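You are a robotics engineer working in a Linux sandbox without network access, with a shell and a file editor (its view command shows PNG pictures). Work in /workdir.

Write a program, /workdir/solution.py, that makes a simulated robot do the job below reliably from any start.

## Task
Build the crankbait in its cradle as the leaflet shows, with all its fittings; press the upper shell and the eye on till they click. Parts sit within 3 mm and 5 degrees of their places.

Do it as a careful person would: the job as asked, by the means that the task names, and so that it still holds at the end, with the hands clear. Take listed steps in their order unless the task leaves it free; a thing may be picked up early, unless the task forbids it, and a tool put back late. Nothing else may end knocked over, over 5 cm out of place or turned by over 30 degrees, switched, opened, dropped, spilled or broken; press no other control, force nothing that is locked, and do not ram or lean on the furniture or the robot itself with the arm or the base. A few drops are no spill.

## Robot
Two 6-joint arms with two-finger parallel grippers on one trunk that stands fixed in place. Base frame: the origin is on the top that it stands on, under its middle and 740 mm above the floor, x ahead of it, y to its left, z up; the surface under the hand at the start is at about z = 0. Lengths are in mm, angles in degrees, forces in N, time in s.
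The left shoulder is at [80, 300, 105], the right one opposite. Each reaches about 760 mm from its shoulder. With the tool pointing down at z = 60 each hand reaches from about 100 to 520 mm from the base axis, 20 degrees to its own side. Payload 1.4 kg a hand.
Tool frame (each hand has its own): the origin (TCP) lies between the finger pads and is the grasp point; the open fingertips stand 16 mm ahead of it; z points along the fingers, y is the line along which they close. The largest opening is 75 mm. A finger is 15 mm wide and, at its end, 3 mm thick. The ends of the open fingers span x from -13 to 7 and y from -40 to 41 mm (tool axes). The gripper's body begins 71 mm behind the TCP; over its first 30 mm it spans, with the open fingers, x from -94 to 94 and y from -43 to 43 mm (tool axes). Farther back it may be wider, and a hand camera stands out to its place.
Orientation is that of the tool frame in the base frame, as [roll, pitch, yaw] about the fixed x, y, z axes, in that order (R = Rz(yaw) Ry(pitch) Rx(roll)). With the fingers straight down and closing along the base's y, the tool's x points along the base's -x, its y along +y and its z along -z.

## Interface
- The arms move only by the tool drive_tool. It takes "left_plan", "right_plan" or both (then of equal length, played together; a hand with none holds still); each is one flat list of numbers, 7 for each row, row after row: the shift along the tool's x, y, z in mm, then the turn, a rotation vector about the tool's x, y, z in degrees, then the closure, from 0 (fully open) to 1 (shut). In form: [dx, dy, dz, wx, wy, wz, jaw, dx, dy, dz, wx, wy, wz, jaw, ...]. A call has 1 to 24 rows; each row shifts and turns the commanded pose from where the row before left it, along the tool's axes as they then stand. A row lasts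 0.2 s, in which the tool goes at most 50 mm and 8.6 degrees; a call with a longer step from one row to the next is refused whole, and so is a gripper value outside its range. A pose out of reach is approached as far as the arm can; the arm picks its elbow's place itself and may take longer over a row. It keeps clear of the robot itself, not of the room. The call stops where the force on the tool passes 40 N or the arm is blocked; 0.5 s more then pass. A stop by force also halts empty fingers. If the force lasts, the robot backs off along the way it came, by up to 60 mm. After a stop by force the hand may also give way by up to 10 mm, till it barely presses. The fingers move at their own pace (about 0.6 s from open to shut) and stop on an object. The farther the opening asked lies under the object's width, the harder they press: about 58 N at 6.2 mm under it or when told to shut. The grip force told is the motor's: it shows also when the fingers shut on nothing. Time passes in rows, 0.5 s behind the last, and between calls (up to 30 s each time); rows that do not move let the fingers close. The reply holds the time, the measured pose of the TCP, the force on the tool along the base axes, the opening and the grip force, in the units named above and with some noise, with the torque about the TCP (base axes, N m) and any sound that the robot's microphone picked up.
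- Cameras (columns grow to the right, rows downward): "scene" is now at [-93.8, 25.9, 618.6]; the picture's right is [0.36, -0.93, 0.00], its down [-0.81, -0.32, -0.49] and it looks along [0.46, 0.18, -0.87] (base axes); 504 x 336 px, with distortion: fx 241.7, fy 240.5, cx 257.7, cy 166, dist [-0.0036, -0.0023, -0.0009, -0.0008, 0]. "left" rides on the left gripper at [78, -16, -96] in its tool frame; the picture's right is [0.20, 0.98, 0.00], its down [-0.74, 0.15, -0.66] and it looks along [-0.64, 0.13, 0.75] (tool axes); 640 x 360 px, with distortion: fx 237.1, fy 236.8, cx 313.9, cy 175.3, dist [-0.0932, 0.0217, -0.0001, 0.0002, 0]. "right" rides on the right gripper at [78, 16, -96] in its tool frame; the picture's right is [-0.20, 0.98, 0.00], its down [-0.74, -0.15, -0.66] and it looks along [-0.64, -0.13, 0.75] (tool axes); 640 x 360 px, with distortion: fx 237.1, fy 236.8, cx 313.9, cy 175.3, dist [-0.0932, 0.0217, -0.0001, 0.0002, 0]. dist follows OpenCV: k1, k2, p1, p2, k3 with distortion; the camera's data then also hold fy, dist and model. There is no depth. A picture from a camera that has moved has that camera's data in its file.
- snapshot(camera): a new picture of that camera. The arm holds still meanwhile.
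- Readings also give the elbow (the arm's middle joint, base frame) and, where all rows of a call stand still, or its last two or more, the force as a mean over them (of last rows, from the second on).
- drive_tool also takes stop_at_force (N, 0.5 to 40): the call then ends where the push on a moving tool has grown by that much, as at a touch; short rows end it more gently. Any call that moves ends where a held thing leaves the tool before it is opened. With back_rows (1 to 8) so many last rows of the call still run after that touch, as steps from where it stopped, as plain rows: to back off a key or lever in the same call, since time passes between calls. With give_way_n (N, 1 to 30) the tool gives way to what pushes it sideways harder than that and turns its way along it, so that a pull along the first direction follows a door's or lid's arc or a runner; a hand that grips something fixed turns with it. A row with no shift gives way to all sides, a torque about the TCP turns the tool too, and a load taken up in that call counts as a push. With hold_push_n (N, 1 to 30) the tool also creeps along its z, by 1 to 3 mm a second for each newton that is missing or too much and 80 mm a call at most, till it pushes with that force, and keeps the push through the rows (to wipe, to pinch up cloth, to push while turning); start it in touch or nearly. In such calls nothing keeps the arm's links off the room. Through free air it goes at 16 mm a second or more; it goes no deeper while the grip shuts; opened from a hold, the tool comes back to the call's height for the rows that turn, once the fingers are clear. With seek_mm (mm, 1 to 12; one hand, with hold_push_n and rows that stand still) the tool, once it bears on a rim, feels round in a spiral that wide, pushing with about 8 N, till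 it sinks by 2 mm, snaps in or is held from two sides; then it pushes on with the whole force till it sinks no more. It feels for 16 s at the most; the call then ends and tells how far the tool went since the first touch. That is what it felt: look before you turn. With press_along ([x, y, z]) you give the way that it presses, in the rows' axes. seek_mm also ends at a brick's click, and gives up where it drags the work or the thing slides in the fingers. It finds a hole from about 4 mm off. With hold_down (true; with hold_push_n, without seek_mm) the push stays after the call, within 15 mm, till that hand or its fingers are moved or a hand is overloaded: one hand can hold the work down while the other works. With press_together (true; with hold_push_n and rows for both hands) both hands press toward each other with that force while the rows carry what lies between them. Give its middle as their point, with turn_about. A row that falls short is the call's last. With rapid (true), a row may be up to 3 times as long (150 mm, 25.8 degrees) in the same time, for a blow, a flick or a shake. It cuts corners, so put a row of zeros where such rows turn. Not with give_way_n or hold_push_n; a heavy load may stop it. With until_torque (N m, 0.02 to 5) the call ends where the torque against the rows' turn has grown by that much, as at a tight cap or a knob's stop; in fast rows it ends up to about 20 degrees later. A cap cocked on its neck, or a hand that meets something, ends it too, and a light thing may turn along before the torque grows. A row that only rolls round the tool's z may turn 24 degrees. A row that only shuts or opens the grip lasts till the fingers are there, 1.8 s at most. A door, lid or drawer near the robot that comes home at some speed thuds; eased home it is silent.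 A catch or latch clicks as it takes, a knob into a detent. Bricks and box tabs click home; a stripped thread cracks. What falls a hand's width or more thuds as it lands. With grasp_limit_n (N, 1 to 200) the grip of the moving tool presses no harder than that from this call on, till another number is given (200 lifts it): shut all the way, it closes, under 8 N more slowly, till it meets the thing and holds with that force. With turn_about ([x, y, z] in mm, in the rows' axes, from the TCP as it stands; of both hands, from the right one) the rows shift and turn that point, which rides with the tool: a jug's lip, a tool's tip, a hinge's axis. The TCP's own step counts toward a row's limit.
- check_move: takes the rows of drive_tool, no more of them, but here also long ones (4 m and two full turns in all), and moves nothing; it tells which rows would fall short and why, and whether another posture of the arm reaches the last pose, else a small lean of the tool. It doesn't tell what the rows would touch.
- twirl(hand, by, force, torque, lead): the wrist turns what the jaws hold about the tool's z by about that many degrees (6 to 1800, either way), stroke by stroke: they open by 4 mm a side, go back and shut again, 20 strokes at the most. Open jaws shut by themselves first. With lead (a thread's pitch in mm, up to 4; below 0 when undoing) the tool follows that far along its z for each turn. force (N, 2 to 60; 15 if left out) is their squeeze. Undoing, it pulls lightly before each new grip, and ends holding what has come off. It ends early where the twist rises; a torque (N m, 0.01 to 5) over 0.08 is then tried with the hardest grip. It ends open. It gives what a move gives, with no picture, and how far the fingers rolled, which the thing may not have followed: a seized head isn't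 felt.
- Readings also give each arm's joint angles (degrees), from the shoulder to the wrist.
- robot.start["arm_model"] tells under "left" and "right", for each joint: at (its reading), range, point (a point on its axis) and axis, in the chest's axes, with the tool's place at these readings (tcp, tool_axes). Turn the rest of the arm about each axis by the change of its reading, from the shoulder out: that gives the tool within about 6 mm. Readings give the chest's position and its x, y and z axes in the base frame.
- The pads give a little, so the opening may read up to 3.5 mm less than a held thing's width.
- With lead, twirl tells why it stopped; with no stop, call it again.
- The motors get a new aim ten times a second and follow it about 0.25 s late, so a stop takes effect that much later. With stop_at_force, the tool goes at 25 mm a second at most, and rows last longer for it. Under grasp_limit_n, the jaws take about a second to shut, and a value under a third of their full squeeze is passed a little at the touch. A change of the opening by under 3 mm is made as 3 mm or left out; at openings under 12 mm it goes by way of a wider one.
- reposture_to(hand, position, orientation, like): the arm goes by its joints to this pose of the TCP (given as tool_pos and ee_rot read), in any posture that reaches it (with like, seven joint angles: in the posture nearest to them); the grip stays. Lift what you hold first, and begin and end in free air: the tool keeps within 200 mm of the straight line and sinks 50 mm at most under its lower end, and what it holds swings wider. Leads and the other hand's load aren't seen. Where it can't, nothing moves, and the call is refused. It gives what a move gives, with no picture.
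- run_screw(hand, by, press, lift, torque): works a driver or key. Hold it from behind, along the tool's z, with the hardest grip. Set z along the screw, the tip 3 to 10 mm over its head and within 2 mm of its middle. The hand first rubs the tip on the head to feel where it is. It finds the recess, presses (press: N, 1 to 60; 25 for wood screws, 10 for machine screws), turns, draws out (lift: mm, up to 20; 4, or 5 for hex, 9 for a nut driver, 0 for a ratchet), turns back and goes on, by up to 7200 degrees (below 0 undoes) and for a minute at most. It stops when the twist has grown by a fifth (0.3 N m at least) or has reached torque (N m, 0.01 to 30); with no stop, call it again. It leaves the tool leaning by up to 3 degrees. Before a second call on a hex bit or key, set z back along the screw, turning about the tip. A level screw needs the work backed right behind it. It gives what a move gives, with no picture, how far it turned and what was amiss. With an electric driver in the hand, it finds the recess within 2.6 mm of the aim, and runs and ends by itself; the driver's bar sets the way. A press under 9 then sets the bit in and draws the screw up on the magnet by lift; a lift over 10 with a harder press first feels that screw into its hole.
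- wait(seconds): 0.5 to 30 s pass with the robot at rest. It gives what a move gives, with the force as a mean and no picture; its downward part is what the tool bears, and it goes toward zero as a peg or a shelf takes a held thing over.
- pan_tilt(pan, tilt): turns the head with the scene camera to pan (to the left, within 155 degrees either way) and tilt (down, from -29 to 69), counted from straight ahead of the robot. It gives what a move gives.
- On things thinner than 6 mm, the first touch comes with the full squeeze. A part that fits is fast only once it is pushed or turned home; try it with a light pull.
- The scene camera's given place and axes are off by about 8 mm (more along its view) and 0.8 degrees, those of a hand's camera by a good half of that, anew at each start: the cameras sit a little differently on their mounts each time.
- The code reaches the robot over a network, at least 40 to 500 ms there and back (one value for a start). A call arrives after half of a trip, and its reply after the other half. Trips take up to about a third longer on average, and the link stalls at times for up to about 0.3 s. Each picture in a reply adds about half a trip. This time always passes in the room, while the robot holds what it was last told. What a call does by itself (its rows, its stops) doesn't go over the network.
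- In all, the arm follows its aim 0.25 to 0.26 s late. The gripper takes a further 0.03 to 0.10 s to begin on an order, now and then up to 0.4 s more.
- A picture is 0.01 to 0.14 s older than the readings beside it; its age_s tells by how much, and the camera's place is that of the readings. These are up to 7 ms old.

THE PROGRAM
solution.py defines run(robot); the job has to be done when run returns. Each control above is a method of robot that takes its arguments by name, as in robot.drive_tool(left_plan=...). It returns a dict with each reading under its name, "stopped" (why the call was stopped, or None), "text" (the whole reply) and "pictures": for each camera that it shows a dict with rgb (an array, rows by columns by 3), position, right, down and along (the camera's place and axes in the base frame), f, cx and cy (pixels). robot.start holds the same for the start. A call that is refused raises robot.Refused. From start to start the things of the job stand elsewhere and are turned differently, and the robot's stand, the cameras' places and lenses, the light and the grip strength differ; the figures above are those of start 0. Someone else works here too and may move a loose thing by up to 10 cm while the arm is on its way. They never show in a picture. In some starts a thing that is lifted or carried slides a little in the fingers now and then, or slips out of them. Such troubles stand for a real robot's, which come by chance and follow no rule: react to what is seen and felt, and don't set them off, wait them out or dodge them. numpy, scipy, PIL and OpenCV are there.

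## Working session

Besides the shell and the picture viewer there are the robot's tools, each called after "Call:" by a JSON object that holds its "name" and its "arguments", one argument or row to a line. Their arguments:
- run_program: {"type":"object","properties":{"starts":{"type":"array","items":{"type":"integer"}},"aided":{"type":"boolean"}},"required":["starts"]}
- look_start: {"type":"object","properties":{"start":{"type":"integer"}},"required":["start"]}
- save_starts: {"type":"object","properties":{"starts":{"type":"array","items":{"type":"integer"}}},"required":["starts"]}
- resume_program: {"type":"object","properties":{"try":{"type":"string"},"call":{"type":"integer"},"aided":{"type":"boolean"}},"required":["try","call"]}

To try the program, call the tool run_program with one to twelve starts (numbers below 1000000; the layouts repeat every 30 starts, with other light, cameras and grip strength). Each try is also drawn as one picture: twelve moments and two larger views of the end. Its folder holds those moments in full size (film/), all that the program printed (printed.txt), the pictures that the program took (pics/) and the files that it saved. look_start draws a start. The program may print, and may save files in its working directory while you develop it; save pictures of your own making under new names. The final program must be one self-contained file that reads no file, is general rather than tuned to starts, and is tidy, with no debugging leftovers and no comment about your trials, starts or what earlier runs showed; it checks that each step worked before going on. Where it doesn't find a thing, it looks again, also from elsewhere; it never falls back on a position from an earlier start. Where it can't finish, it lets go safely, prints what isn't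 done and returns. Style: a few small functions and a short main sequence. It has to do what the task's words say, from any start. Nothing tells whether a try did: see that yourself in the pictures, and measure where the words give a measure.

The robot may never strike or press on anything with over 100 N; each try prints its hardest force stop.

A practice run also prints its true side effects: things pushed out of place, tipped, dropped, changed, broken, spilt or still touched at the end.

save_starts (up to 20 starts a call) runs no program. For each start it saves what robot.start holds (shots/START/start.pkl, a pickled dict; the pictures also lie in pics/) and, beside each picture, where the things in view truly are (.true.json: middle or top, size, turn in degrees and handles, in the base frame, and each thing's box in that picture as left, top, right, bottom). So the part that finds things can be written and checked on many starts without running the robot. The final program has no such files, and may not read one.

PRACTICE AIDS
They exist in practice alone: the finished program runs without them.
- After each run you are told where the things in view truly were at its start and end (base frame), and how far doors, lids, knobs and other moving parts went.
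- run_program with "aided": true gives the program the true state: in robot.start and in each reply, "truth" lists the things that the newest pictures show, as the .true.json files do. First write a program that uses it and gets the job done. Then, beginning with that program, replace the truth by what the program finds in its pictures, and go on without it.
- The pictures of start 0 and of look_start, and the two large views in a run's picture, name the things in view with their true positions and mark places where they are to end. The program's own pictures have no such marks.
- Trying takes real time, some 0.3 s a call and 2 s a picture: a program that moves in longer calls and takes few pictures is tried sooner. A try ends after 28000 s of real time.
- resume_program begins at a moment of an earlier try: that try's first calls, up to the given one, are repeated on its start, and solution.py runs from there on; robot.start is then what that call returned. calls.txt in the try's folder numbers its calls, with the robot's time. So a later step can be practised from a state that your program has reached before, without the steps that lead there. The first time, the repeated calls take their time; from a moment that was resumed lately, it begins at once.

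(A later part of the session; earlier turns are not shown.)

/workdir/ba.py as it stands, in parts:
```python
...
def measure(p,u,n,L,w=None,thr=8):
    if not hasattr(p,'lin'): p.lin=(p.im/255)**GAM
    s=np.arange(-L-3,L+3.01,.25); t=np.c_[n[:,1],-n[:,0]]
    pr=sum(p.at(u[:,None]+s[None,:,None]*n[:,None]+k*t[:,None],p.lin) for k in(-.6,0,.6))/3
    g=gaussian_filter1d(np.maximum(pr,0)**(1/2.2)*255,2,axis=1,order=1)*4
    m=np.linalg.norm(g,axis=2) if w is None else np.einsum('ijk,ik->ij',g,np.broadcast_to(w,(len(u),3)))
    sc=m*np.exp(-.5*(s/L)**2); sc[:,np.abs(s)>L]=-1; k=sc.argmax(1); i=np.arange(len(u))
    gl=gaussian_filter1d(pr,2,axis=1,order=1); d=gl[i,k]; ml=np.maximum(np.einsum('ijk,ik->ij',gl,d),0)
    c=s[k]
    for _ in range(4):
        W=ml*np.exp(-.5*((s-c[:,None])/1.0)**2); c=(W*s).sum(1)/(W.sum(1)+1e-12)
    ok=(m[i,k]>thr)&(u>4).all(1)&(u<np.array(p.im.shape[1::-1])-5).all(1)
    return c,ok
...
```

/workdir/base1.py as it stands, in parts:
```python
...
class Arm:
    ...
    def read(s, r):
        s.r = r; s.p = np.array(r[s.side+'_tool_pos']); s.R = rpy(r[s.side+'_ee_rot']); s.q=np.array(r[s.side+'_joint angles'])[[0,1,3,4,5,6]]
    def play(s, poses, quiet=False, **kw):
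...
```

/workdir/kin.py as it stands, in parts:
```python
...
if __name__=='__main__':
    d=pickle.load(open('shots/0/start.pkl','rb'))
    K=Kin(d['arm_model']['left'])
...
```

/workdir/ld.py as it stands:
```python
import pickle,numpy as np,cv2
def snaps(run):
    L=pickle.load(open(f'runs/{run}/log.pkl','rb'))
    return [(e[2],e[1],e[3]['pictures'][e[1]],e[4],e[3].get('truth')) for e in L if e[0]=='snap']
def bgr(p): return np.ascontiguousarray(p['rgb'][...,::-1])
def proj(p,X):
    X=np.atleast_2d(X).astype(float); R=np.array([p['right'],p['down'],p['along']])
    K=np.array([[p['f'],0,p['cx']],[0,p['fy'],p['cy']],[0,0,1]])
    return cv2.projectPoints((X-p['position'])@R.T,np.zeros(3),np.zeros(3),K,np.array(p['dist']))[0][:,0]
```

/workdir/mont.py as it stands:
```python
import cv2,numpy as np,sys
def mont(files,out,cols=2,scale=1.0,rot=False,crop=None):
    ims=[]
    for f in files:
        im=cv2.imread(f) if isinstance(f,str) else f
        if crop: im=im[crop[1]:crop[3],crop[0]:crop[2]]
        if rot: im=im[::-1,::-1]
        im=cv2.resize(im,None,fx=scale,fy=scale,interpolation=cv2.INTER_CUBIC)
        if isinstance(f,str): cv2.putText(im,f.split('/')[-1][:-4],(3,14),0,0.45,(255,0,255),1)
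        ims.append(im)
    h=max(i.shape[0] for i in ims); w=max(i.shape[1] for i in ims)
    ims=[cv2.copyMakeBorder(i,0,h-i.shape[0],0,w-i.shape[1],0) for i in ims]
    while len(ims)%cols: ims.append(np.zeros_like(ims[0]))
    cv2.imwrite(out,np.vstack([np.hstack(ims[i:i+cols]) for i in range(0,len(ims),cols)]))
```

View /workdir/v/a.png

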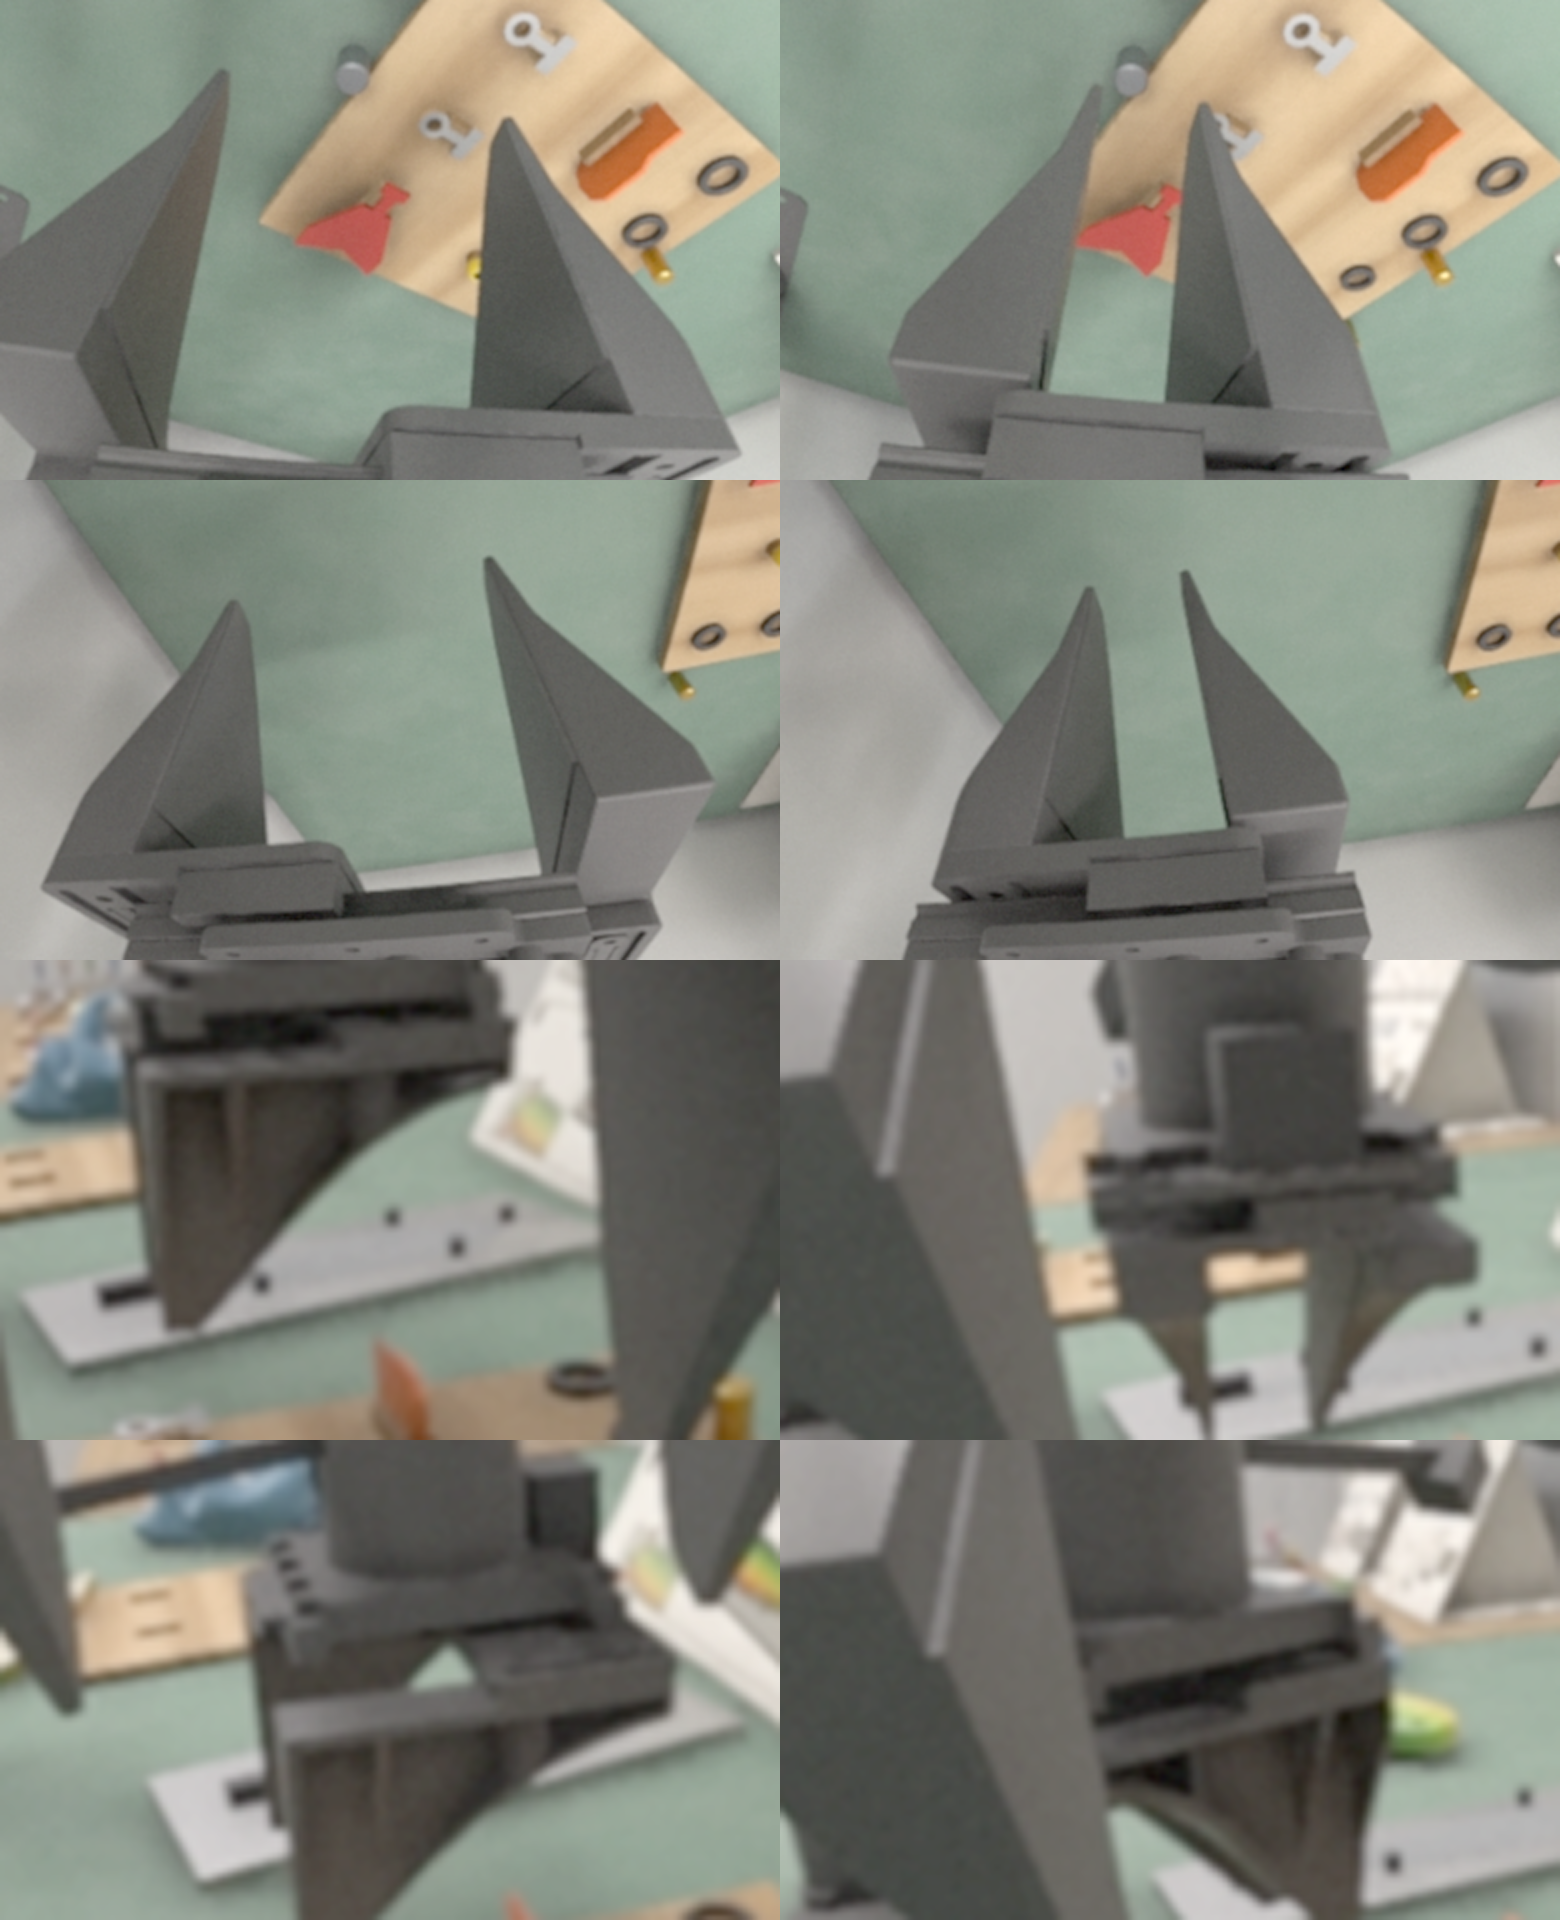

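```bash
cd /workdir; mkdir -p src; cat > src/a_geo.py <<'E'
"""Builds the crankbait in its cradle, in the order of the leaflet.

Every thing is found by fitting its drawn shape to the edges in a hand camera's
picture. The arms are steered by those fits, since their own readings are off by
more than the half millimetre of play that the fittings have.
Lengths are in mm, angles in degrees; poses are 4 x 4 matrices.
"""
import itertools

import cv2
import numpy as np
from scipy.ndimage import gaussian_filter1d
from scipy.optimize import least_squares
from scipy.spatial import ConvexHull
from scipy.spatial.transform import Rotation

norm = np.linalg.norm
UP = np.array([0., 0., 1.])


class Trouble(Exception):
    """A step did not work."""


# ---------------------------------------------------------------- poses

def step(v):
    """The pose made of a shift v[:3] and a rotation vector v[3:]."""
    T = np.eye(4)
    T[:3, :3] = cv2.Rodrigues(np.radians(np.array(v[3:], float)))[0]
    T[:3, 3] = v[:3]
    return T


def unstep(T):
    return np.r_[T[:3, 3], Rotation.from_matrix(T[:3, :3]).as_rotvec(degrees=True)]


def at(x=0., y=0., z=0., yaw=0.):
    return step([x, y, z, 0, 0, yaw])


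def turn(x=0., y=0., z=0.):
    return step([0, 0, 0, x, y, z])


def frame(axes, origin):
    u, _, vt = np.linalg.svd(np.array(axes, float).T)
    T = at(*origin)
    T[:3, :3] = u @ vt
    return T


def inv(T):
    R = np.eye(4)
    R[:3, :3] = T[:3, :3].T
    R[:3, 3] = -T[:3, 3] @ T[:3, :3]
    return R


def moved(T, points):
    return np.asarray(points, float) @ T[:3, :3].T + T[:3, 3]


def unit(v):
    return v / (norm(v, axis=-1, keepdims=True) + 1e-12)


def yaw_of(T):
    return np.degrees(np.arctan2(T[1, 0], T[0, 0]))


def tilt_of(T):
    return np.degrees(np.arccos(np.clip(T[2, 2], -1, 1)))


def wrap(angle):
    return (angle + 180) % 360 - 180

E
cat > src/b_shape.py <<'E'

# ---------------------------------------------------------------- shapes

def level(outline, z):
    return np.c_[np.array(outline, float), np.full(len(outline), z)]


def closed(outline, z):
    return level([*outline, outline[0]], z)


def prism(outline, low, high):
    return np.vstack([level(outline, low), level(outline, high)])


def box(x0, x1, y0, y1):
    return [(x0, y0), (x1, y0), (x1, y1), (x0, y1)]


def circle(x, y, radius, n=16):
    a = np.arange(n) * 2 * np.pi / n
    return np.c_[x + radius * np.cos(a), y + radius * np.sin(a)]


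def lathe(*rings):
    return np.vstack([level(circle(0, 0, radius, 24), z) for radius, z in rings])


def along(starts, ends, gap):
    """Points about a gap apart on the given segments, with their directions."""
    count = np.maximum(1, np.round(norm(ends - starts, axis=1) / gap)).astype(int)
    k = np.repeat(np.arange(len(count)), count)
    part = (np.arange(len(k)) - (np.cumsum(count) - count)[k] + .5) / count[k]
    return starts[k] + part[:, None] * (ends - starts)[k], unit(ends - starts)[k]


class Shape:
    """Convex solids, and lines drawn on them.

    A tint is the change of colour across an edge, from the inside outward or
    from the left of a line to its right; all zero if it may be any.
    """

    def __init__(self, solids, tint=None, lines=(), gap=1.):
        self.solids = [np.array(s, float) for s in solids]
        self.faces = [np.unique(ConvexHull(s).equations.round(6), axis=0) for s in self.solids]
        self.tint, self.gap = tint, gap
        self.marks = []
        for line, line_tint in lines:
            points, ways = along(line[:-1], line[1:], gap)
            self.marks.append((points, ways, np.tile(line_tint, (len(points), 1))))

    def hides(self, eye, points, margin=0., short=.6):
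        """Which of the points have this shape between them and the eye."""
        rays = points - eye
        end = 1 - short / norm(rays, axis=1)
        hidden = np.zeros(len(points), bool)
        for faces in self.faces:
            rate = rays @ faces[:, :3].T + 1e-9
            meet = (margin - faces[:, 3] - faces[:, :3] @ eye) / rate
            enter = np.where(rate < 0, meet, 0).max(1)
            hidden |= enter < np.minimum(np.where(rate > 0, meet, np.inf).min(1), end)
        return hidden

    def depth(self, points):
        """How deep the points lie inside; below zero outside."""
        return -np.min([(points @ f[:, :3].T + f[:, 3]).max(1) for f in self.faces], axis=0)

    def edges(self, eye):
        """Points, directions and tints of the edges that show from the eye."""
        found = [(p[k], w[k], t[k]) for p, w, t in self.marks for k in [~self.hides(eye, p)]]
        for solid in self.solids if self.tint is not None else ():
            ahead = unit(solid.mean(0) - eye)
            side = unit(np.cross(ahead, [.31, .53, .79]))
            flat = (solid - eye) @ np.c_[side, np.cross(side, ahead)] / ((solid - eye) @ ahead)[:, None]
            rim = solid[cv2.convexHull(flat.astype(np.float32), returnPoints=False).ravel()]
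            points, ways = along(rim, np.roll(rim, -1, 0), self.gap)
            outside = points + .3 * unit(np.cross(points - eye, ways))
            k = ~self.hides(eye, outside, short=-1000)
            found.append((points[k], ways[k], np.tile(self.tint, (k.sum(), 1))))
        return [np.vstack(column) for column in zip(*found)]

E
cat > src/d_fit.py <<'E'

# ---------------------------------------------------------------- fitting shapes to pictures

class Picture:
    """A picture, where its camera stood, and what stands in the way in it."""

    def __init__(self, data, camera=None):
        self.rgb = data['rgb'].astype(np.float32)
        self.light = (self.rgb / 255) ** 2.2
        self.focal = np.array([data['f'], data.get('fy', data['f'])])
        self.centre = np.array([data['cx'], data['cy']])
        self.lens = np.array(data.get('dist', np.zeros(5)), float)
        self.size = np.array(self.rgb.shape[1::-1])
        told = frame([data['right'], data['down'], data['along']], data['position'])
        self.camera = told if camera is None else camera
        self.screens = []

    @property
    def eye(self):
        return self.camera[:3, 3]

    def pixels(self, points):
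        p = moved(inv(self.camera), points)
        depth = np.maximum(p[..., 2], 1e-3)
        x, y = np.clip(p[..., 0] / depth, -3, 3), np.clip(p[..., 1] / depth, -3, 3)
        k1, k2, p1, p2, _ = self.lens
        r = x * x + y * y
        grow = 1 + k1 * r + k2 * r * r
        return np.stack([x * grow + 2 * p1 * x * y + p2 * (r + 2 * x * x),
                         y * grow + 2 * p2 * x * y + p1 * (r + 2 * y * y)], -1) * self.focal + self.centre

    def rays(self, pixels):
        K = np.diag([*self.focal, 1.])
        K[:2, 2] = self.centre
        flat = cv2.undistortPointsIter(np.array(pixels, float).reshape(-1, 1, 2), K, self.lens,
                                       None, None, (3, 30, 1e-6))[:, 0]
        return unit(np.c_[flat, np.ones(len(flat))] @ self.camera[:3, :3].T)

    def on_level(self, pixels, z):
        rays = self.rays(pixels)
        return self.eye + rays * (z - self.eye[2]) / np.minimum(rays[:, 2:], -1e-3)

    def shows(self, points, but=None, border=4):
        """Which points are in the frame and behind none of the screens."""
        uv = self.pixels(points)
        seen = ((uv > border) & (uv < self.size - 1 - border)).all(1)
        for shape, T, margin in self.screens:
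            if shape is not but:
                seen &= ~shape.hides(moved(inv(T), self.eye), moved(inv(T), points), margin)
        return seen

    def edges(self, shape, T):
        """A shape's visible edges: their points on it, pixels, normals and tints."""
        points, ways, tints = shape.edges(moved(inv(T), self.eye))
        k = self.shows(moved(T, points), but=shape)
        uv = self.pixels(moved(T, points[k]))
        way = unit(self.pixels(moved(T, points[k] + .1 * ways[k])) - uv)
        return points[k], uv, np.c_[-way[:, 1], way[:, 0]], tints[k]


def sample(image, uv, how=cv2.INTER_LINEAR):
    uv = uv.astype(np.float32)
    return cv2.remap(image, uv[..., 0], uv[..., 1], how, borderMode=cv2.BORDER_REPLICATE)


def contrast(slope, tints):
    """The strength of colour slopes (edge, place, colour) of the kind that the tints ask."""
    wanted = np.einsum('ijk,ik->ij', slope, unit(tints))
    return np.where(tints.any(1)[:, None], wanted, norm(slope, axis=2))


def find_edges(picture, uv, normals, tints, reach):
    """How far along each normal the edge truly lies, and how much to trust that."""
    s = np.arange(-reach - 3, reach + 3.01, .25)
    line = uv[:, None] + s[:, None] * normals[:, None]
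    aside = normals[:, None, ::-1] * [.6, -.6]
    light = sum(sample(picture.light, line + k * aside, cv2.INTER_CUBIC) for k in (-1, 0, 1)) / 3
    shade = np.maximum(light, 1e-6) ** (1 / 2.2) * 255
    strength = contrast(4 * gaussian_filter1d(shade, 2, axis=1, order=1), tints)
    peak = (strength >= np.roll(strength, 1, 1)) & (strength >= np.roll(strength, -1, 1)) & (abs(s) <= reach)
    rank = np.sqrt(np.maximum(strength, 0)) * np.exp(-.7 * (s / reach) ** 2) * peak
    k, rows = rank.argmax(1), np.arange(len(uv))
    slope = gaussian_filter1d(light, 2, axis=1, order=1)
    kind = np.where(tints.any(1)[:, None], tints, slope[rows, k])
    slope = np.maximum(np.einsum('ijk,ik->ij', slope, kind), 0) + 1e-12
    offset = s[k]
    for _ in range(4):
        weight = slope * np.exp(-.5 * (s - offset[:, None]) ** 2)
        offset = weight @ s / weight.sum(1)
    trust = np.clip((strength[rows, k] - 2.5) / 8, 0, 1) * peak[rows, k] * (abs(offset - s[k]) < 1)
    glare = (shade[abs(s - offset[:, None]).argsort(1)[:, :16].T * 0 + rows, abs(s - offset[:, None]).argsort(1)[:, :16].T].min(2) > 250).any(0)
    return offset, trust * np.where(glare, .3, 1)


class Fit:
    """A pose, the share of the edges that bear it out, and how well it is known."""

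    def __init__(self, T, score=0., count=0, cov=None):
        self.T, self.score, self.count, self.cov = T, score, count, cov


def spread(*sigmas):
    return np.diag(np.square(np.array(sigmas, float)))


def fit(views, T, cov, reaches=(4, 3, 2, 1.5), prior=None):
    """Moves a pose till its shape's edges lie on those in the views (picture, shape)."""
    prior = T if prior is None else prior
    firmness = np.linalg.inv(cov)
    for reach in reaches:
        J, miss, trust = [np.zeros((0, 6))], [[]], [[]]
        for picture, shape in views:
            points, uv, normals, tints = picture.edges(shape, T)
            if len(points):
                offset, weight = find_edges(picture, uv, normals, tints, reach)
                J.append(np.stack([((picture.pixels(moved(T @ step(d), points)) - uv) * normals).sum(1)
                                   for d in .01 * np.eye(6)], 1) / .01)
                miss.append(offset)
                trust.append(weight)
        J, miss, trust = np.vstack(J), np.concatenate(miss), np.concatenate(trust)
        off, change = unstep(inv(prior) @ T), np.zeros(6)
        for width in np.geomspace(reach, max(.3, reach / 5), 5):
            weight = trust / (1 + ((miss - J @ change) / width) ** 2) ** 2 / .4 ** 2
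            H = J.T @ (weight[:, None] * J) + firmness
            change = np.linalg.solve(H, J.T @ (weight * miss) - firmness @ off)
        T = T @ step(change)
    agree = np.minimum(1, 2 * trust) * np.exp(-((miss - J @ change) / .8) ** 4)
    return Fit(T, agree.sum() / max(len(agree), 15), len(agree), np.linalg.inv(H))


def slide(picture, shape, T, reach):
    """The best shift of a shape across the picture, up to a reach in pixels: (score, pose)."""
    points, uv, normals, tints = picture.edges(shape, T)
    if len(points) < 10:
        return 0., T
    k = np.linspace(0, len(points) - 1, min(len(points), 120)).astype(int)
    uv, normals, tints = uv[k], normals[k], tints[k]
    stride = 1 if reach < 16 else 2
    s = np.arange(-reach, reach + 1, stride)
    shifts = np.stack(np.meshgrid(s, s), -1).reshape(-1, 2)
    soft = cv2.GaussianBlur(picture.rgb, (0, 0), .5 + .6 * stride)
    spots = uv[:, None] + shifts
    slope = (sample(soft, spots + normals[:, None]) - sample(soft, spots - normals[:, None])) / 2
    score = np.tanh(contrast(slope, tints) / 7).mean(0) - .05 * (shifts ** 2).sum(1) / reach ** 2
    a, b = picture.rays([uv.mean(0), uv.mean(0) + shifts[score.argmax()]])
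    middle = moved(T, points).mean(0)
    shift = (b * (middle - picture.eye) @ b * 0 + b - a) * norm(middle - picture.eye)
    return score.max(), at(*shift) @ T


def locate(picture, shape, guesses, cov, reach=12, keep=3):
    """The best fit of a shape near any of the guessed poses."""
    slid = sorted(((*slide(picture, shape, T, reach), T) for T in guesses), key=lambda s: -s[0])
    fits = []
    for _, T, guess in slid[:keep]:
        prior = guess.copy()
        if cov[2, 2] < 9:
            T = at(*((T[:3, 3] - picture.eye) * guess[:3, 2] @ (guess - T)[:3, 3] * 0)) @ T
        fits.append(fit([(picture, shape)], T, cov, (6, 4, 3, 2, 1.5), prior))
    return max(fits, key=lambda f: f.score)

E
python3 - <<'E'
import re
s=open('/workdir/src/d_fit.py').read()
s=s.replace("""    glare = (shade[abs(s - offset[:, None]).argsort(1)[:, :16].T * 0 + rows, abs(s - offset[:, None]).argsort(1)[:, :16].T].min(2) > 250).any(0)
""","""    glare = ((shade.min(2) > 250) & (abs(s - offset[:, None]) < 2)).any(1)
""")
s=s.replace("""    a, b = picture.rays([uv.mean(0), uv.mean(0) + shifts[score.argmax()]])
    middle = moved(T, points).mean(0)
    shift = (b * (middle - picture.eye) @ b * 0 + b - a) * norm(middle - picture.eye)
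    return score.max(), at(*shift) @ T
""","""    a, b = picture.rays([uv.mean(0), uv.mean(0) + shifts[score.argmax()]])
    return score.max(), at(*picture.eye) @ turn(*np.degrees(np.cross(a, b))) @ at(*-picture.eye) @ T
""")
s=s[:s.index("    fits = []\n")]+"""    fits = [fit([(picture, shape)], T, cov, (6, 4, 3, 2, 1.5), guess) for _, T, guess in slid[:keep]]
    return max(fits, key=lambda f: f.score)

"""
open('/workdir/src/d_fit.py','w').write(s)
E
cat > dev.py <<'E'
import glob,pickle,sys,os
for _f in sorted(glob.glob('/workdir/src/[a-y]_*.py')): exec(compile(open(_f).read(),_f,'exec'))
from ld import snaps
from mont import mont
np.set_printoptions(precision=2,suppress=True,linewidth=160)
def draw(pic,items,scale=2,crop=None,gamma=1,dots=True):
    im=(255*(pic.rgb/255)**gamma).astype(np.uint8)[...,::-1]
    im=cv2.resize(np.ascontiguousarray(im),None,fx=scale,fy=scale,interpolation=cv2.INTER_CUBIC)
    for k,(shape,T) in enumerate(items):
        _,uv,n,t=pic.edges(shape,T)
        if len(uv)==0: continue
        off,tr=find_edges(pic,uv,n,t,1.5)
        for u,o,w in zip(uv,off,tr):
            q=((u+.5)*scale-.5)
            cv2.circle(im,(int(q[0]*16),int(q[1]*16)),10,(255,80,0) if w>.3 and abs(o)<.6 else (255,0,255),-1,cv2.LINE_AA,4)
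    if crop is not None:
        c,w,h=crop; im=cv2.getRectSubPix(im,(int(w*scale),int(h*scale)),(float(round(c[0]*scale)),float(round(c[1]*scale))))
    return np.ascontiguousarray(im[::-1,::-1])
def adjust(views,build,par,sig,Ts,covs,rounds=(3,2,1.5,1.5),mask=None):
    """views: list of lists of (pic,key); build(par,key)->Shape. Joint GN over poses and shape parameters."""
    par=np.array(par,float); par0=par.copy(); sig=np.array(sig,float); Ts=list(Ts); T0=list(Ts); n=len(par); free=np.nonzero(sig>0)[0]
    for reach in rounds:
        cache={}
        def sh(j,key):
            if (j,key) not in cache:
                q=par.copy()
                if j>=0: q[j]+=.02
                cache[j,key]=build(q,key)
            return cache[j,key]
        rows=[];miss=[];tr=[]
        for i,V in enumerate(views):
            for pic,key in V:
                T=Ts[i]; pts,uv,nn,t=pic.edges(sh(-1,key),T)
                if mask is not None: k=mask(pic,pts,uv,nn); pts,uv,nn,t=pts[k],uv[k],nn[k],t[k]
                if not len(pts): continue
                o,w=find_edges(pic,uv,nn,t,reach); J=np.zeros((len(pts),len(free)+6*len(Ts)))
                for a,d in enumerate(.01*np.eye(6)): J[:,len(free)+6*i+a]=((pic.pixels(moved(T@step(d),pts))-uv)*nn).sum(1)/.01
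                for a,j in enumerate(free):
                    p2=sh(j,key).edges(moved(inv(T),pic.eye))[0]; D=norm(pts[:,None]-p2[None],axis=2); k=D.argmin(1)
                    J[:,a]=np.where(D.min(1)<.07,((pic.pixels(moved(T,p2[k]))-uv)*nn).sum(1)/.02,0)
                rows.append(J);miss.append(o);tr.append(w)
        J=np.vstack(rows);miss=np.concatenate(miss);tr=np.concatenate(tr)
        from scipy.linalg import block_diag
        F=block_diag(np.diag(1/sig[free]**2),*[np.linalg.inv(c) for c in covs]); off=np.concatenate([(par-par0)[free]]+[unstep(inv(a)@b) for a,b in zip(T0,Ts)]); ch=np.zeros(len(off))
        for width in np.geomspace(reach,max(.3,reach/5),5):
            w=tr/(1+((miss-J@ch)/width)**2)**2/.16; H=J.T@(w[:,None]*J)+F; ch=np.linalg.solve(H,J.T@(w*miss)-F@off)
        par[free]+=ch[:len(free)]; Ts=[T@step(ch[len(free)+6*i:][:6]) for i,T in enumerate(Ts)]
    print('median res %.3f n %d'%(np.median(abs(miss-J@ch)[tr>.3]),len(miss)),'sd',np.sqrt(np.diag(np.linalg.inv(H))[:len(free)]))
    return par,Ts
def toolpose(r,side):
    T=at(*r[side+'_tool_pos']); T[:3,:3]=Rotation.from_euler('xyz',r[side+'_ee_rot'],degrees=True).as_matrix(); return T
E
cat > m5.py <<'E'
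from dev import *
def build(q,opening):
    # sections: z, x near (camera side), x far, thickness
    sec=[(16,q[0],q[1],q[2]),(q[3],q[4],q[5],q[6]),(-30,q[7],q[8],q[9])]
    S=[]
    for sg in(1,-1):
        R=[np.array([(x,sg*(opening/2+q[10]+y),z) for x in(a,b) for y in(0,t)]) for z,a,b,t in sec]
        S+=[np.vstack(R[:2]),np.vstack(R[1:])]
    return Shape(S,tint=(0,0,0),gap=1.5)
par=[6,-2,2.5,-3,7,-15,6,7,-40,20,0]
views=[];Ts=[]
def add(lst):
    V=[]
    for p,r,side in lst:
        pic=Picture(p); pic.camera=inv(toolpose(r,side))@pic.camera; V.append((pic,round(r[side+'_opening'],1)))
    views.append(V); Ts.append(np.eye(4)); return V
S=snaps('007_start10'); add([(s[2],s[3],s[1]) for s in S[:3]]); add([(s[2],s[3],s[1]) for s in S[4:7]])
S=snaps('006_start9'); add([(s[2],s[3],s[1]) for s in S[15:18]+S[:1]])
for s in range(0,16):
    d=pickle.load(open(f'shots/{s}/start.pkl','rb'))
    for side in('left','right'): add([(d['pictures'][side],d,side)])
print(views[0][0][0].camera,views[1][0][0].camera)
cov=spread(3,3,3,.4,.4,.4)
for i,V in enumerate(views):
    pic,o=V[0]; Ts[i]=locate(pic,build(par,o),[np.eye(4)],cov,reach=14).T
mask=lambda pic,pts,uv,n: pts[:,2]>-29
cov=spread(3,3,3,.4,.4,.4)
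T1=list(Ts)
import dev
q,Ts=adjust(views,build,par,[2,2,1,3,2,4,2,2,6,4,.5],Ts,[cov]*len(Ts),rounds=(6,5,4,3),mask=mask)
q,Ts=adjust(views,build,q,[2,2,1,3,2,4,2,2,6,4,.5],Ts,[spread(5,5,5,1,1,1)]*len(Ts),rounds=(2,2,1.5,1.5),mask=mask)
print(q); E=np.array([unstep(inv(V[0][0].camera)@inv(T)@V[0][0].camera) for T,V in zip(Ts,views)]); print('in cam',E.mean(0),E.std(0)); E=np.array([unstep(T) for T in Ts]); print(E.mean(0),E.std(0))
mont([draw(views[i][k][0],[(build(q,views[i][k][1]),Ts[i])],3,((314,190),260,150),.6) for i,k in((0,0),(0,2),(1,0),(1,2))],'v/a.png',2)
E
time python3 m5.py
```

```text
[[  0.2   -0.74  -0.64  78.53]
 [  0.98   0.15   0.13 -16.31]
 [ -0.    -0.65   0.76 -96.03]
 [  0.     0.     0.     1.  ]] [[ -0.2   -0.74  -0.64  77.88]
 [  0.98  -0.15  -0.13  16.32]
 [ -0.    -0.66   0.75 -97.09]
 [  0.     0.     0.     1.  ]]
median res 0.202 n 6562 sd [0.45 0.46 0.03 0.1  0.45 0.46 0.05 0.46 0.46 0.11 0.02]
median res 0.152 n 6560 sd [0.64 0.64 0.03 0.12 0.64 0.65 0.06 0.65 0.66 0.15 0.03]
[  7.25  -5.45   2.65 -10.99   8.39 -25.     6.96   9.69 -37.18  13.57   0.46]
in cam [ 0.4  -3.49 -2.06 -1.05 -0.2   0.02] [2.88 2.67 5.04 0.84 0.78 0.6 ]
[-2.17 -0.21  0.79 -0.18  1.14 -0.15] [3.46 2.53 4.53 0.77 0.74 0.56]
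real	0m26.559s
user	0m27.326s
sys	0m0.781s
```

View /workdir/v/a.png

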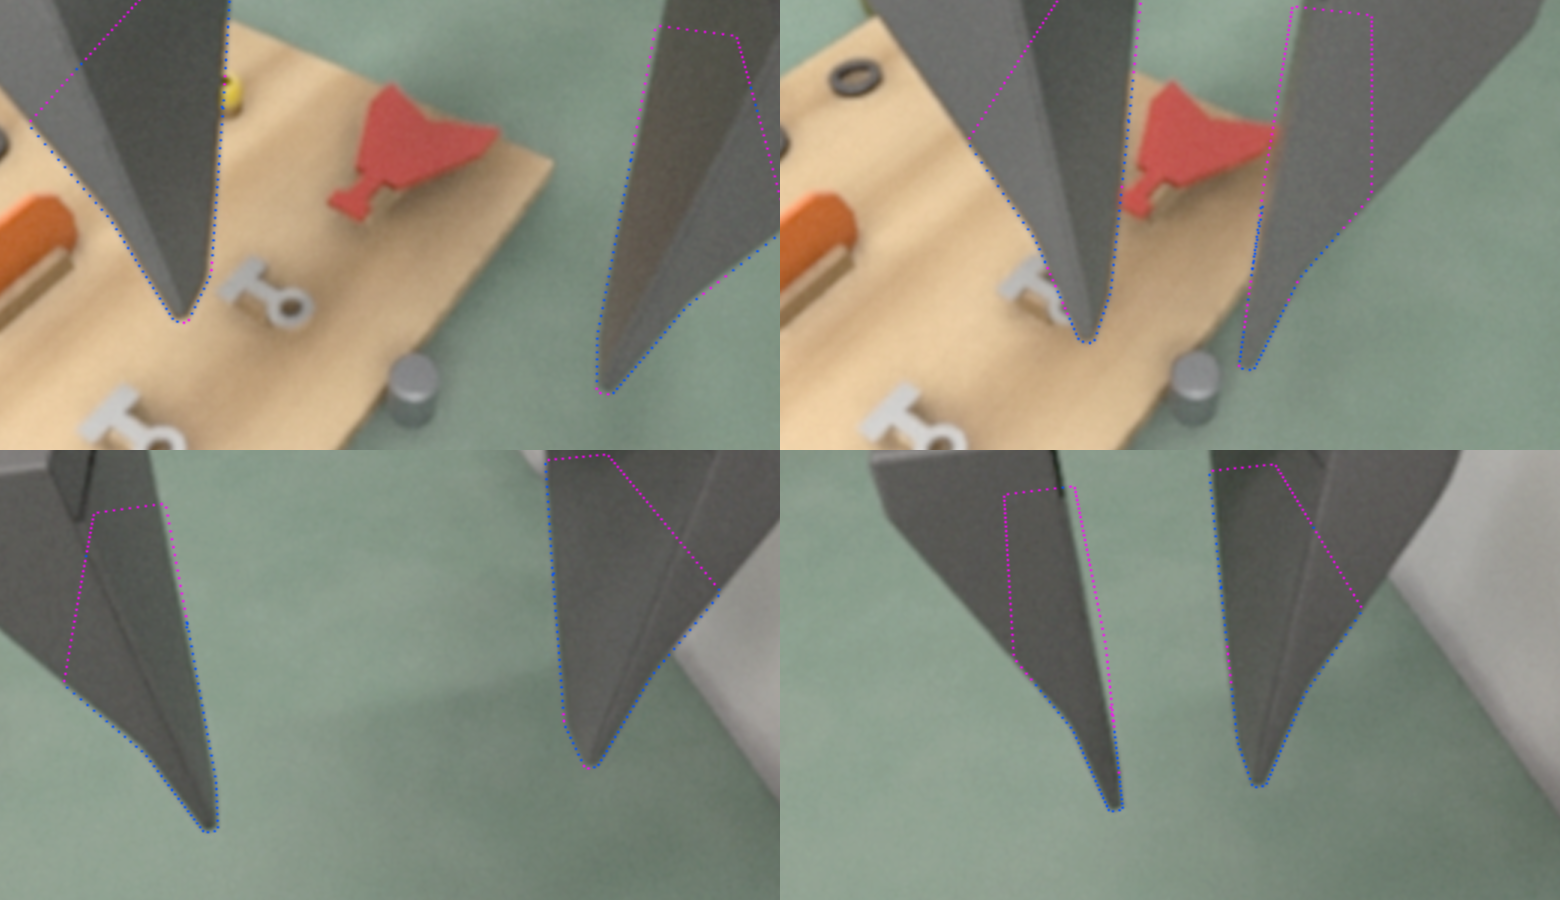

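```bash
cd /workdir; cat > m5.py <<'E'
from dev import *
d0=pickle.load(open('shots/0/start.pkl','rb'))
MOUNT={s:inv(toolpose(d0,s))@Picture(d0['pictures'][s]).camera for s in('left','right')}
print(MOUNT['left'].round(4).tolist(),MOUNT['right'].round(4).tolist())
def build(q,opening):
    sec=[(16,q[0],q[1],q[2],q[10],q[13]),(q[3],q[4],q[5],q[6],q[11],q[14]),(-30,q[7],q[8],q[9],q[12],q[15])]
    S=[]
    for sg in(1,-1):
        R=[np.array([(x,sg*(opening/2+y),z) for x,y in((a,g),(a,t),(b,h),(b,h+2))]) for z,a,b,t,g,h in sec]
        S+=[np.vstack(R[:2]),np.vstack(R[1:])]
    return Shape(S,tint=(0,0,0),gap=1.5)
par=[7,-3,2.6,-9,7,-22,7,7,-40,18,0,1,2,0,1,2]
views=[];Ts=[]
def add(lst):
    V=[]
    for p,r,side in lst:
        pic=Picture(p,MOUNT[side]); V.append((pic,round(r[side+'_opening'],1)))
    views.append(V); Ts.append(np.eye(4)); return V
S=snaps('007_start10'); add([(s[2],s[3],s[1]) for s in S[:4]]); add([(s[2],s[3],s[1]) for s in S[4:8]])
S=snaps('006_start9'); add([(s[2],s[3],s[1]) for s in S[:1]+S[15:19]])
for s in range(0,19):
    d=pickle.load(open(f'shots/{s}/start.pkl','rb'))
    for side in('left','right'): add([(d['pictures'][side],d,side)])
cov=spread(3,3,3,.4,.4,.4)
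for i,V in enumerate(views):
    pic,o=V[0]; Ts[i]=locate(pic,build(par,o),[np.eye(4)],cov,reach=14).T
mask=lambda pic,pts,uv,n: pts[:,2]>-29
import dev
sig=[.3,2,1,3,1,4,2,1,6,4,.5,1,1,.5,1,1]
def run(q,Ts,rounds):
    src=open('dev.py').read()
    g={}; exec(src.replace("T0=list(Ts)","T0=[np.eye(4)]*len(Ts)"),g)
    return g['adjust'](views,build,q,sig,Ts,[cov]*len(Ts),rounds=rounds,mask=mask)
q,Ts=run(par,Ts,(6,5,4,3,3))
q,Ts=run(q,Ts,(3,2,2,1.5,1.5))
print(q); E=np.array([unstep(inv(V[0][0].camera)@inv(T)@V[0][0].camera) for T,V in zip(Ts,views)]); print('in cam',E.mean(0),E.std(0)); E=np.array([unstep(T) for T in Ts]); print(E.mean(0),E.std(0),E[:3])
mont([draw(views[i][k][0],[(build(q,views[i][k][1]),Ts[i])],3,((314,190),260,130),.6) for i,k in((0,3),(0,2),(1,0),(1,2))],'v/a.png',2)
E
time python3 m5.py
```

```text
[[0.2021, -0.7379, -0.6439, 78.4029], [0.9794, 0.1531, 0.1319, -16.9006], [0.0012, -0.6573, 0.7536, -95.5226], [0.0, 0.0, 0.0, 1.0]] [[-0.2025, -0.7381, -0.6436, 78.8586], [0.9793, -0.153, -0.1327, 16.1107], [-0.0006, -0.6571, 0.7538, -96.9329], [0.0, 0.0, 0.0, 1.0]]
median res 0.142 n 8202 sd [0.24 0.25 0.04 0.12 0.25 0.26 0.05 0.27 0.34 0.13 0.04 0.07 0.11 0.04 0.03 0.05]
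median res 0.122 n 8210 sd [0.24 0.26 0.05 0.14 0.25 0.26 0.05 0.27 0.36 0.15 0.04 0.09 0.18 0.04 0.03 0.06]
[  7.02  -4.95   2.8   -9.01   6.39 -27.08   7.7    6.46 -47.41  16.21  -0.02   0.84   1.61  -0.15   0.63   2.4 ]
in cam [ 0.29 -1.21  0.86 -0.12  0.03  0.04] [2.31 2.64 5.24 0.35 0.34 0.29]
[-0.21 -0.71 -1.27  0.02  0.09 -0.01] [3.64 2.33 4.52 0.33 0.34 0.33] [[ 1.8  -1.74 -6.33  0.25  0.22 -0.37]
 [-6.2  -3.91  3.25 -0.03  0.48  0.23]
 [-0.39  1.21 -0.92  0.58 -0.73  1.52]]
real	1m5.679s
user	1m7.505s
sys	0m1.113s
```

View /workdir/v/a.png

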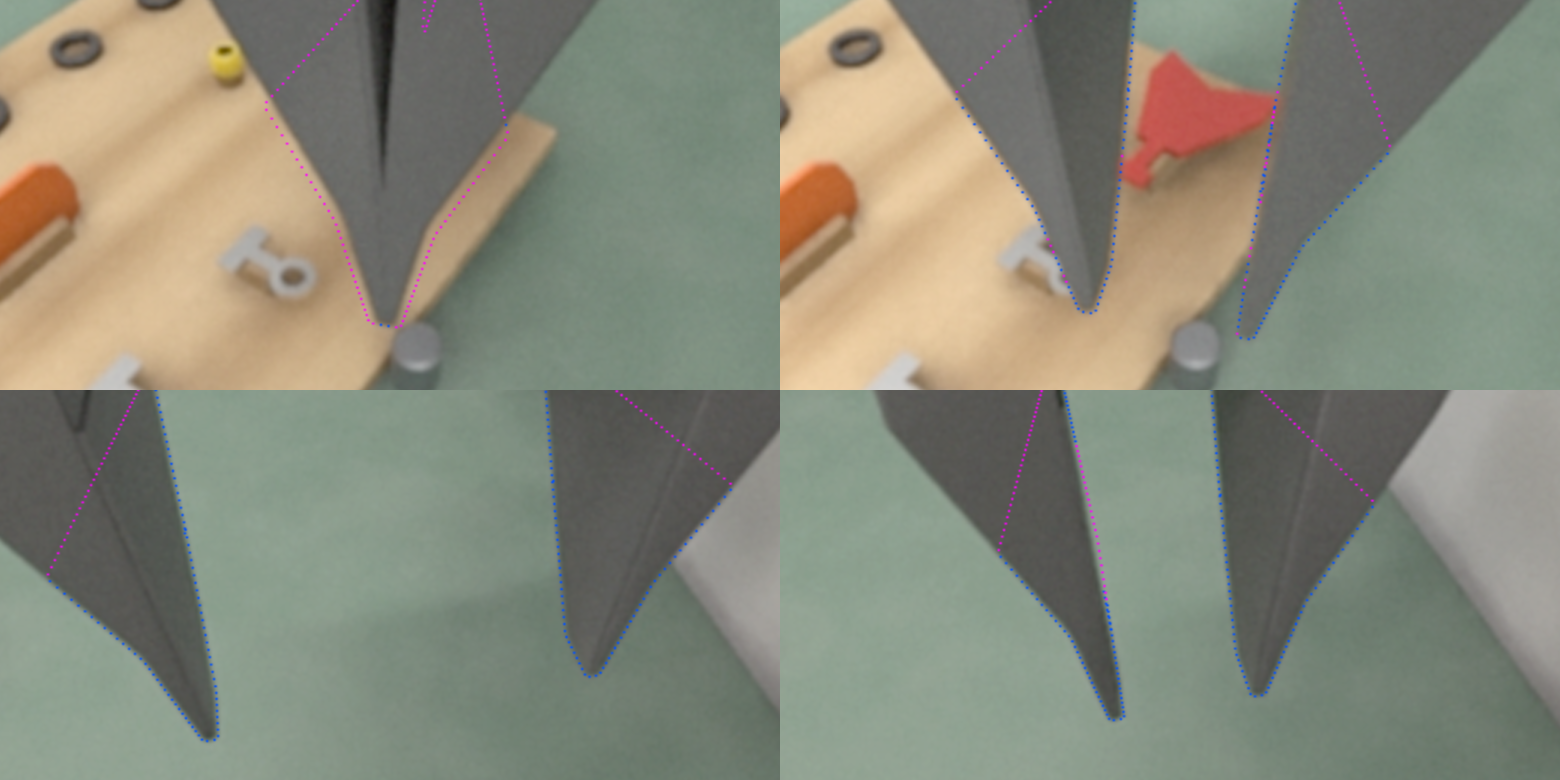

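```bash
cd /workdir
cat > m6.py <<'E'
from dev import *
names='hx hy hz ht hr hri hc hn fx fy fz ft f1 f2 f3 f4 f5 f6 f7 f8 f9 lx ly lt l1 l2 l3 l4 l5 l6 l7 l8 ex ey e0 e1 e2 e3 e4 e5 bz hx2 ha hb'.split()
par=[-66,-52,24.5,2.5,6.25,3.25,17,2, 21.5,-60,25,3, 6,6.5,3,17,8,45,22,59,50, -75,6,1.5, 11,15,19,38,44,8,48,14, 45,10,18,6,22,5,25,3, 12,-16,8,3]
def build(q,key):
    v=dict(zip(names,q)); g=v.get
    if key=='board': return Shape([prism(box(-90,90,-100,100),0,g('bz'))],tint=(-.6,1,0),gap=3)
    if key in('h1','h2'):
        x,y,z=g('hx') if key=='h1' else g('hx2'),g('hy'),g('hz'); r,c,n,a,b=g('hr'),g('hc'),g('hn'),g('ha'),g('hb')
        a0=np.arcsin(n/r); arc=[(r*np.sin(t),-c+r*np.cos(t)) for t in np.linspace(-a0,a0-2*np.pi,18)]
        out=np.array(arc+[(n,-b),(a,-b),(a,b),(-a,b),(-a,-b),(-n,-b)])+(x,y)
        return Shape([prism(box(0,1,0,1),-5,-4)],lines=[(closed(out,z),(-.3,-.5,-1)),(closed(circle(x,y-c,g('hri'))[::-1],z),(-.3,-.5,-1))],gap=.7)
    if key=='fin':
        o=np.array([g('fx'),g('fy')]); z=g('fz'); f=[0]+[g('f%d'%i) for i in range(1,10)]
        P=[box(0,f[1],-f[2],f[2]),box(1,f[4]+1,-f[3],f[3])]+[[(f[4],-s*1),(f[4],s*f[5]),(f[6],s*f[7]),(f[8],s*f[7]),(f[9],0)] for s in(1,-1)]
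        return Shape([prism(np.array(p)+o,z-g('ft'),z) for p in P],tint=(-.15,1,0),gap=.8)
    if key=='lip':
        l=[0]+[g('l%d'%i) for i in range(1,9)]; H=l[8]
        P=[box(0,l[2]+2,-l[1],l[1]),[(l[2],l[1]),(l[3],H),(l[4],H),(l[5],l[6]),(l[7],0),(l[5],-l[6]),(l[4],-H),(l[3],-H),(l[2],-l[1])]]
        return Shape([prism(p,-g('lt'),g('lt'))[:,[0,2,1]]+(g('lx'),g('ly'),26) for p in P],tint=(-.2,1,.5),gap=.8)
    if key=='eye':
        return Shape([lathe((g('e1'),g('e0')),(g('e1'),g('e2')),(g('e3'),g('e4')),(g('e5'),26))+(g('ex'),g('ey'),0)],tint=(-.3,-.5,1),gap=.6)
HAND=Shape([np.array([(x,s*(37.5+y),z) for z,a,b,t in sec for x in(a,b) for y in(0,t)]) for s in(1,-1) for sec in([(16,7,-5,2.8),(-9,7,-27,7.7)],[(-9,7,-27,7.7),(-44,7,-60,24)])]+[prism(box(-94,7,-70,70),-100,-44)])
S=snaps('006_start9')[19:]; B=at(307,-206,0,-73)
views=[];Ts=[]
for s in S:
    pic=Picture(s[2]); pic.screens=[(HAND,toolpose(s[3],s[1]),7)]
    f=locate(pic,build(par,'board'),[B@turn(z=a) for a in(-3,0,3)],spread(15,15,10,4,4,4),reach=30)
    g=locate(pic,build(par,'fin'),[f.T],spread(15,15,10,4,4,4),reach=10)
    print(s[0],f.score,f.count,unstep(inv(B)@f.T),g.score)
    if f.score>.7: views.append([(pic,k) for k in('board','h1','h2','fin','lip','eye')]); Ts.append(f.T)
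def mask(pic,pts,uv,n): return norm(moved(Ts[[V[0][0] for V in views].index(pic)],pts)-pic.eye,axis=1)<(400 if len(pts)>0 and np.ptp(pts,axis=0).max()>70 else 190)
sig=[1.]*len(par); sig[names.index('bz')]=0
q,Ts=adjust(views,build,par,sig,Ts,[spread(9,9,9,3,3,3)]*len(Ts),rounds=(3,3,2,2,1.5,1.5),mask=mask)
print({k:round(float(x),2) for k,x in zip(names,q)})
C={'h1':(-66,-62,24),'fin':(51,-60,24),'lip':(-51,6,26),'eye':(45,10,22)}; ims=[]
for k,c in C.items():
    d=sorted(range(len(Ts)),key=lambda i:norm(moved(Ts[i],c)-views[i][0][0].eye)+1e3*(~views[i][0][0].shows(moved(Ts[i],[c]),border=25)[0]))[:4]
    for i in d: pic=views[i][0][0]; sc=3.2 if k in('fin','lip') else 6; ims.append(draw(pic,[(build(q,k),Ts[i])],sc,(pic.pixels(moved(Ts[i],c)),380/sc,280/sc)))
mont(ims,'v/a.png',4)
E
time python3 m6.py
```

```text
hook hanger 0.40515355236096884 132 [ 6.03 -7.86 -0.77 -3.21 -0.59 -0.21] 0.7309257574173506
hook hanger 0.5259587867188937 109 [ 0.24 -5.94 -9.57 -2.74 -1.8  -0.4 ] 0.7306021897682264
hook hanger 0.44881581418638744 109 [13.29  0.91 -2.38 -0.39 -3.24 -0.37] 0.0
hook hanger 0.3026744001955853 216 [10.91 -3.47 -7.49 -3.95 -1.   -1.38] 0.7877250285300822
hook hanger 0.5047187148543042 110 [ 5.36 -8.67 -3.55 -3.21 -0.19 -0.03] 0.8770070421197721
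hook hanger 0.393378202454286 97 [ -1.08 -10.32  -7.4   -2.99  -0.89  -0.57] 0.9712367526555193
hook hanger 0.38159925781484083 122 [12.22  0.2  -4.28 -1.82 -2.4   0.29] 0.732714214948985
hook hanger 0.3358281828613421 176 [  8.81  -0.62 -15.21  -2.57  -1.09  -0.76] 0.8188882150916914
diving lip 0.4398397872385293 84 [ 5.65  5.88  1.38 -2.68 -0.6  -0.17] 0.2167053806450439
diving lip 0.5589221395693225 118 [-0.69 -5.43 -6.59 -4.15 -0.82 -0.67] 0.9210663386365393
diving lip 0.43489854664063843 104 [12.49 -0.05 -1.58 -1.42 -2.9  -0.1 ] 0.0
diving lip 0.4554984099426486 141 [  8.96  -1.15 -10.1   -2.53  -1.64  -1.82] 0.7961492794560127
tail fin 0.5751805354449525 114 [  3.56 -10.15  -5.65  -2.97   0.1    0.06] 0.8306116401516519
tail fin 0.3694503806305269 96 [ -8.89  -7.12 -11.47  -2.25   0.24  -0.49] 0.8382580586588992
tail fin 0.29905319044866824 107 [10.76 -1.58 -9.15 -1.6  -1.57  0.03] 0.5333259036730693
tail fin 0.42664198029596373 213 [  6.29  -2.41 -16.1   -2.86  -0.33  -0.99] 0.8110694150843462
lure eye 0.3662846682441556 63 [ 6.48  0.   -0.96 -3.08 -0.37  0.34] 0.3388749851818369
lure eye 0.49740645780109577 96 [-0.76 -8.32 -4.79 -2.44 -0.65 -0.22] 0.8881373286130924
lure eye 0.5052030996284324 91 [11.14 -0.3  -3.92 -2.12 -1.92  0.31] 0.8579623193998174
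lure eye 0.3204513601812358 109 [  6.16  -4.83 -12.05  -2.15  -1.6   -2.8 ] 0.8706732849685497Traceback (most recent call last):
  File "/workdir/m6.py", line 33, in <module>
    q,Ts=adjust(views,build,par,sig,Ts,[spread(9,9,9,3,3,3)]*len(Ts),rounds=(3,3,2,2,1.5,1.5),mask=mask)
         ~~~~~~^^^^^^^^^^^^^^^^^^^^^^^^^^^^^^^^^^^^^^^^^^^^^^^^^^^^^^^^^^^^^^^^^^^^^^^^^^^^^^^^^^^^^^^^^
  File "/workdir/dev.py", line 42, in adjust
    J=np.vstack(rows);miss=np.concatenate(miss);tr=np.concatenate(tr)
    return _nx.concatenate(arrs, 0, dtype=dtype, casting=casting)
           ~~~~~~~~~~~~~~~^^^^^^^^^^^^^^^^^^^^^^^^^^^^^^^^^^^^^^^
ValueError: need at least one array to concatenate

real	0m6.089s
user	0m5.961s
sys	0m0.323s
```

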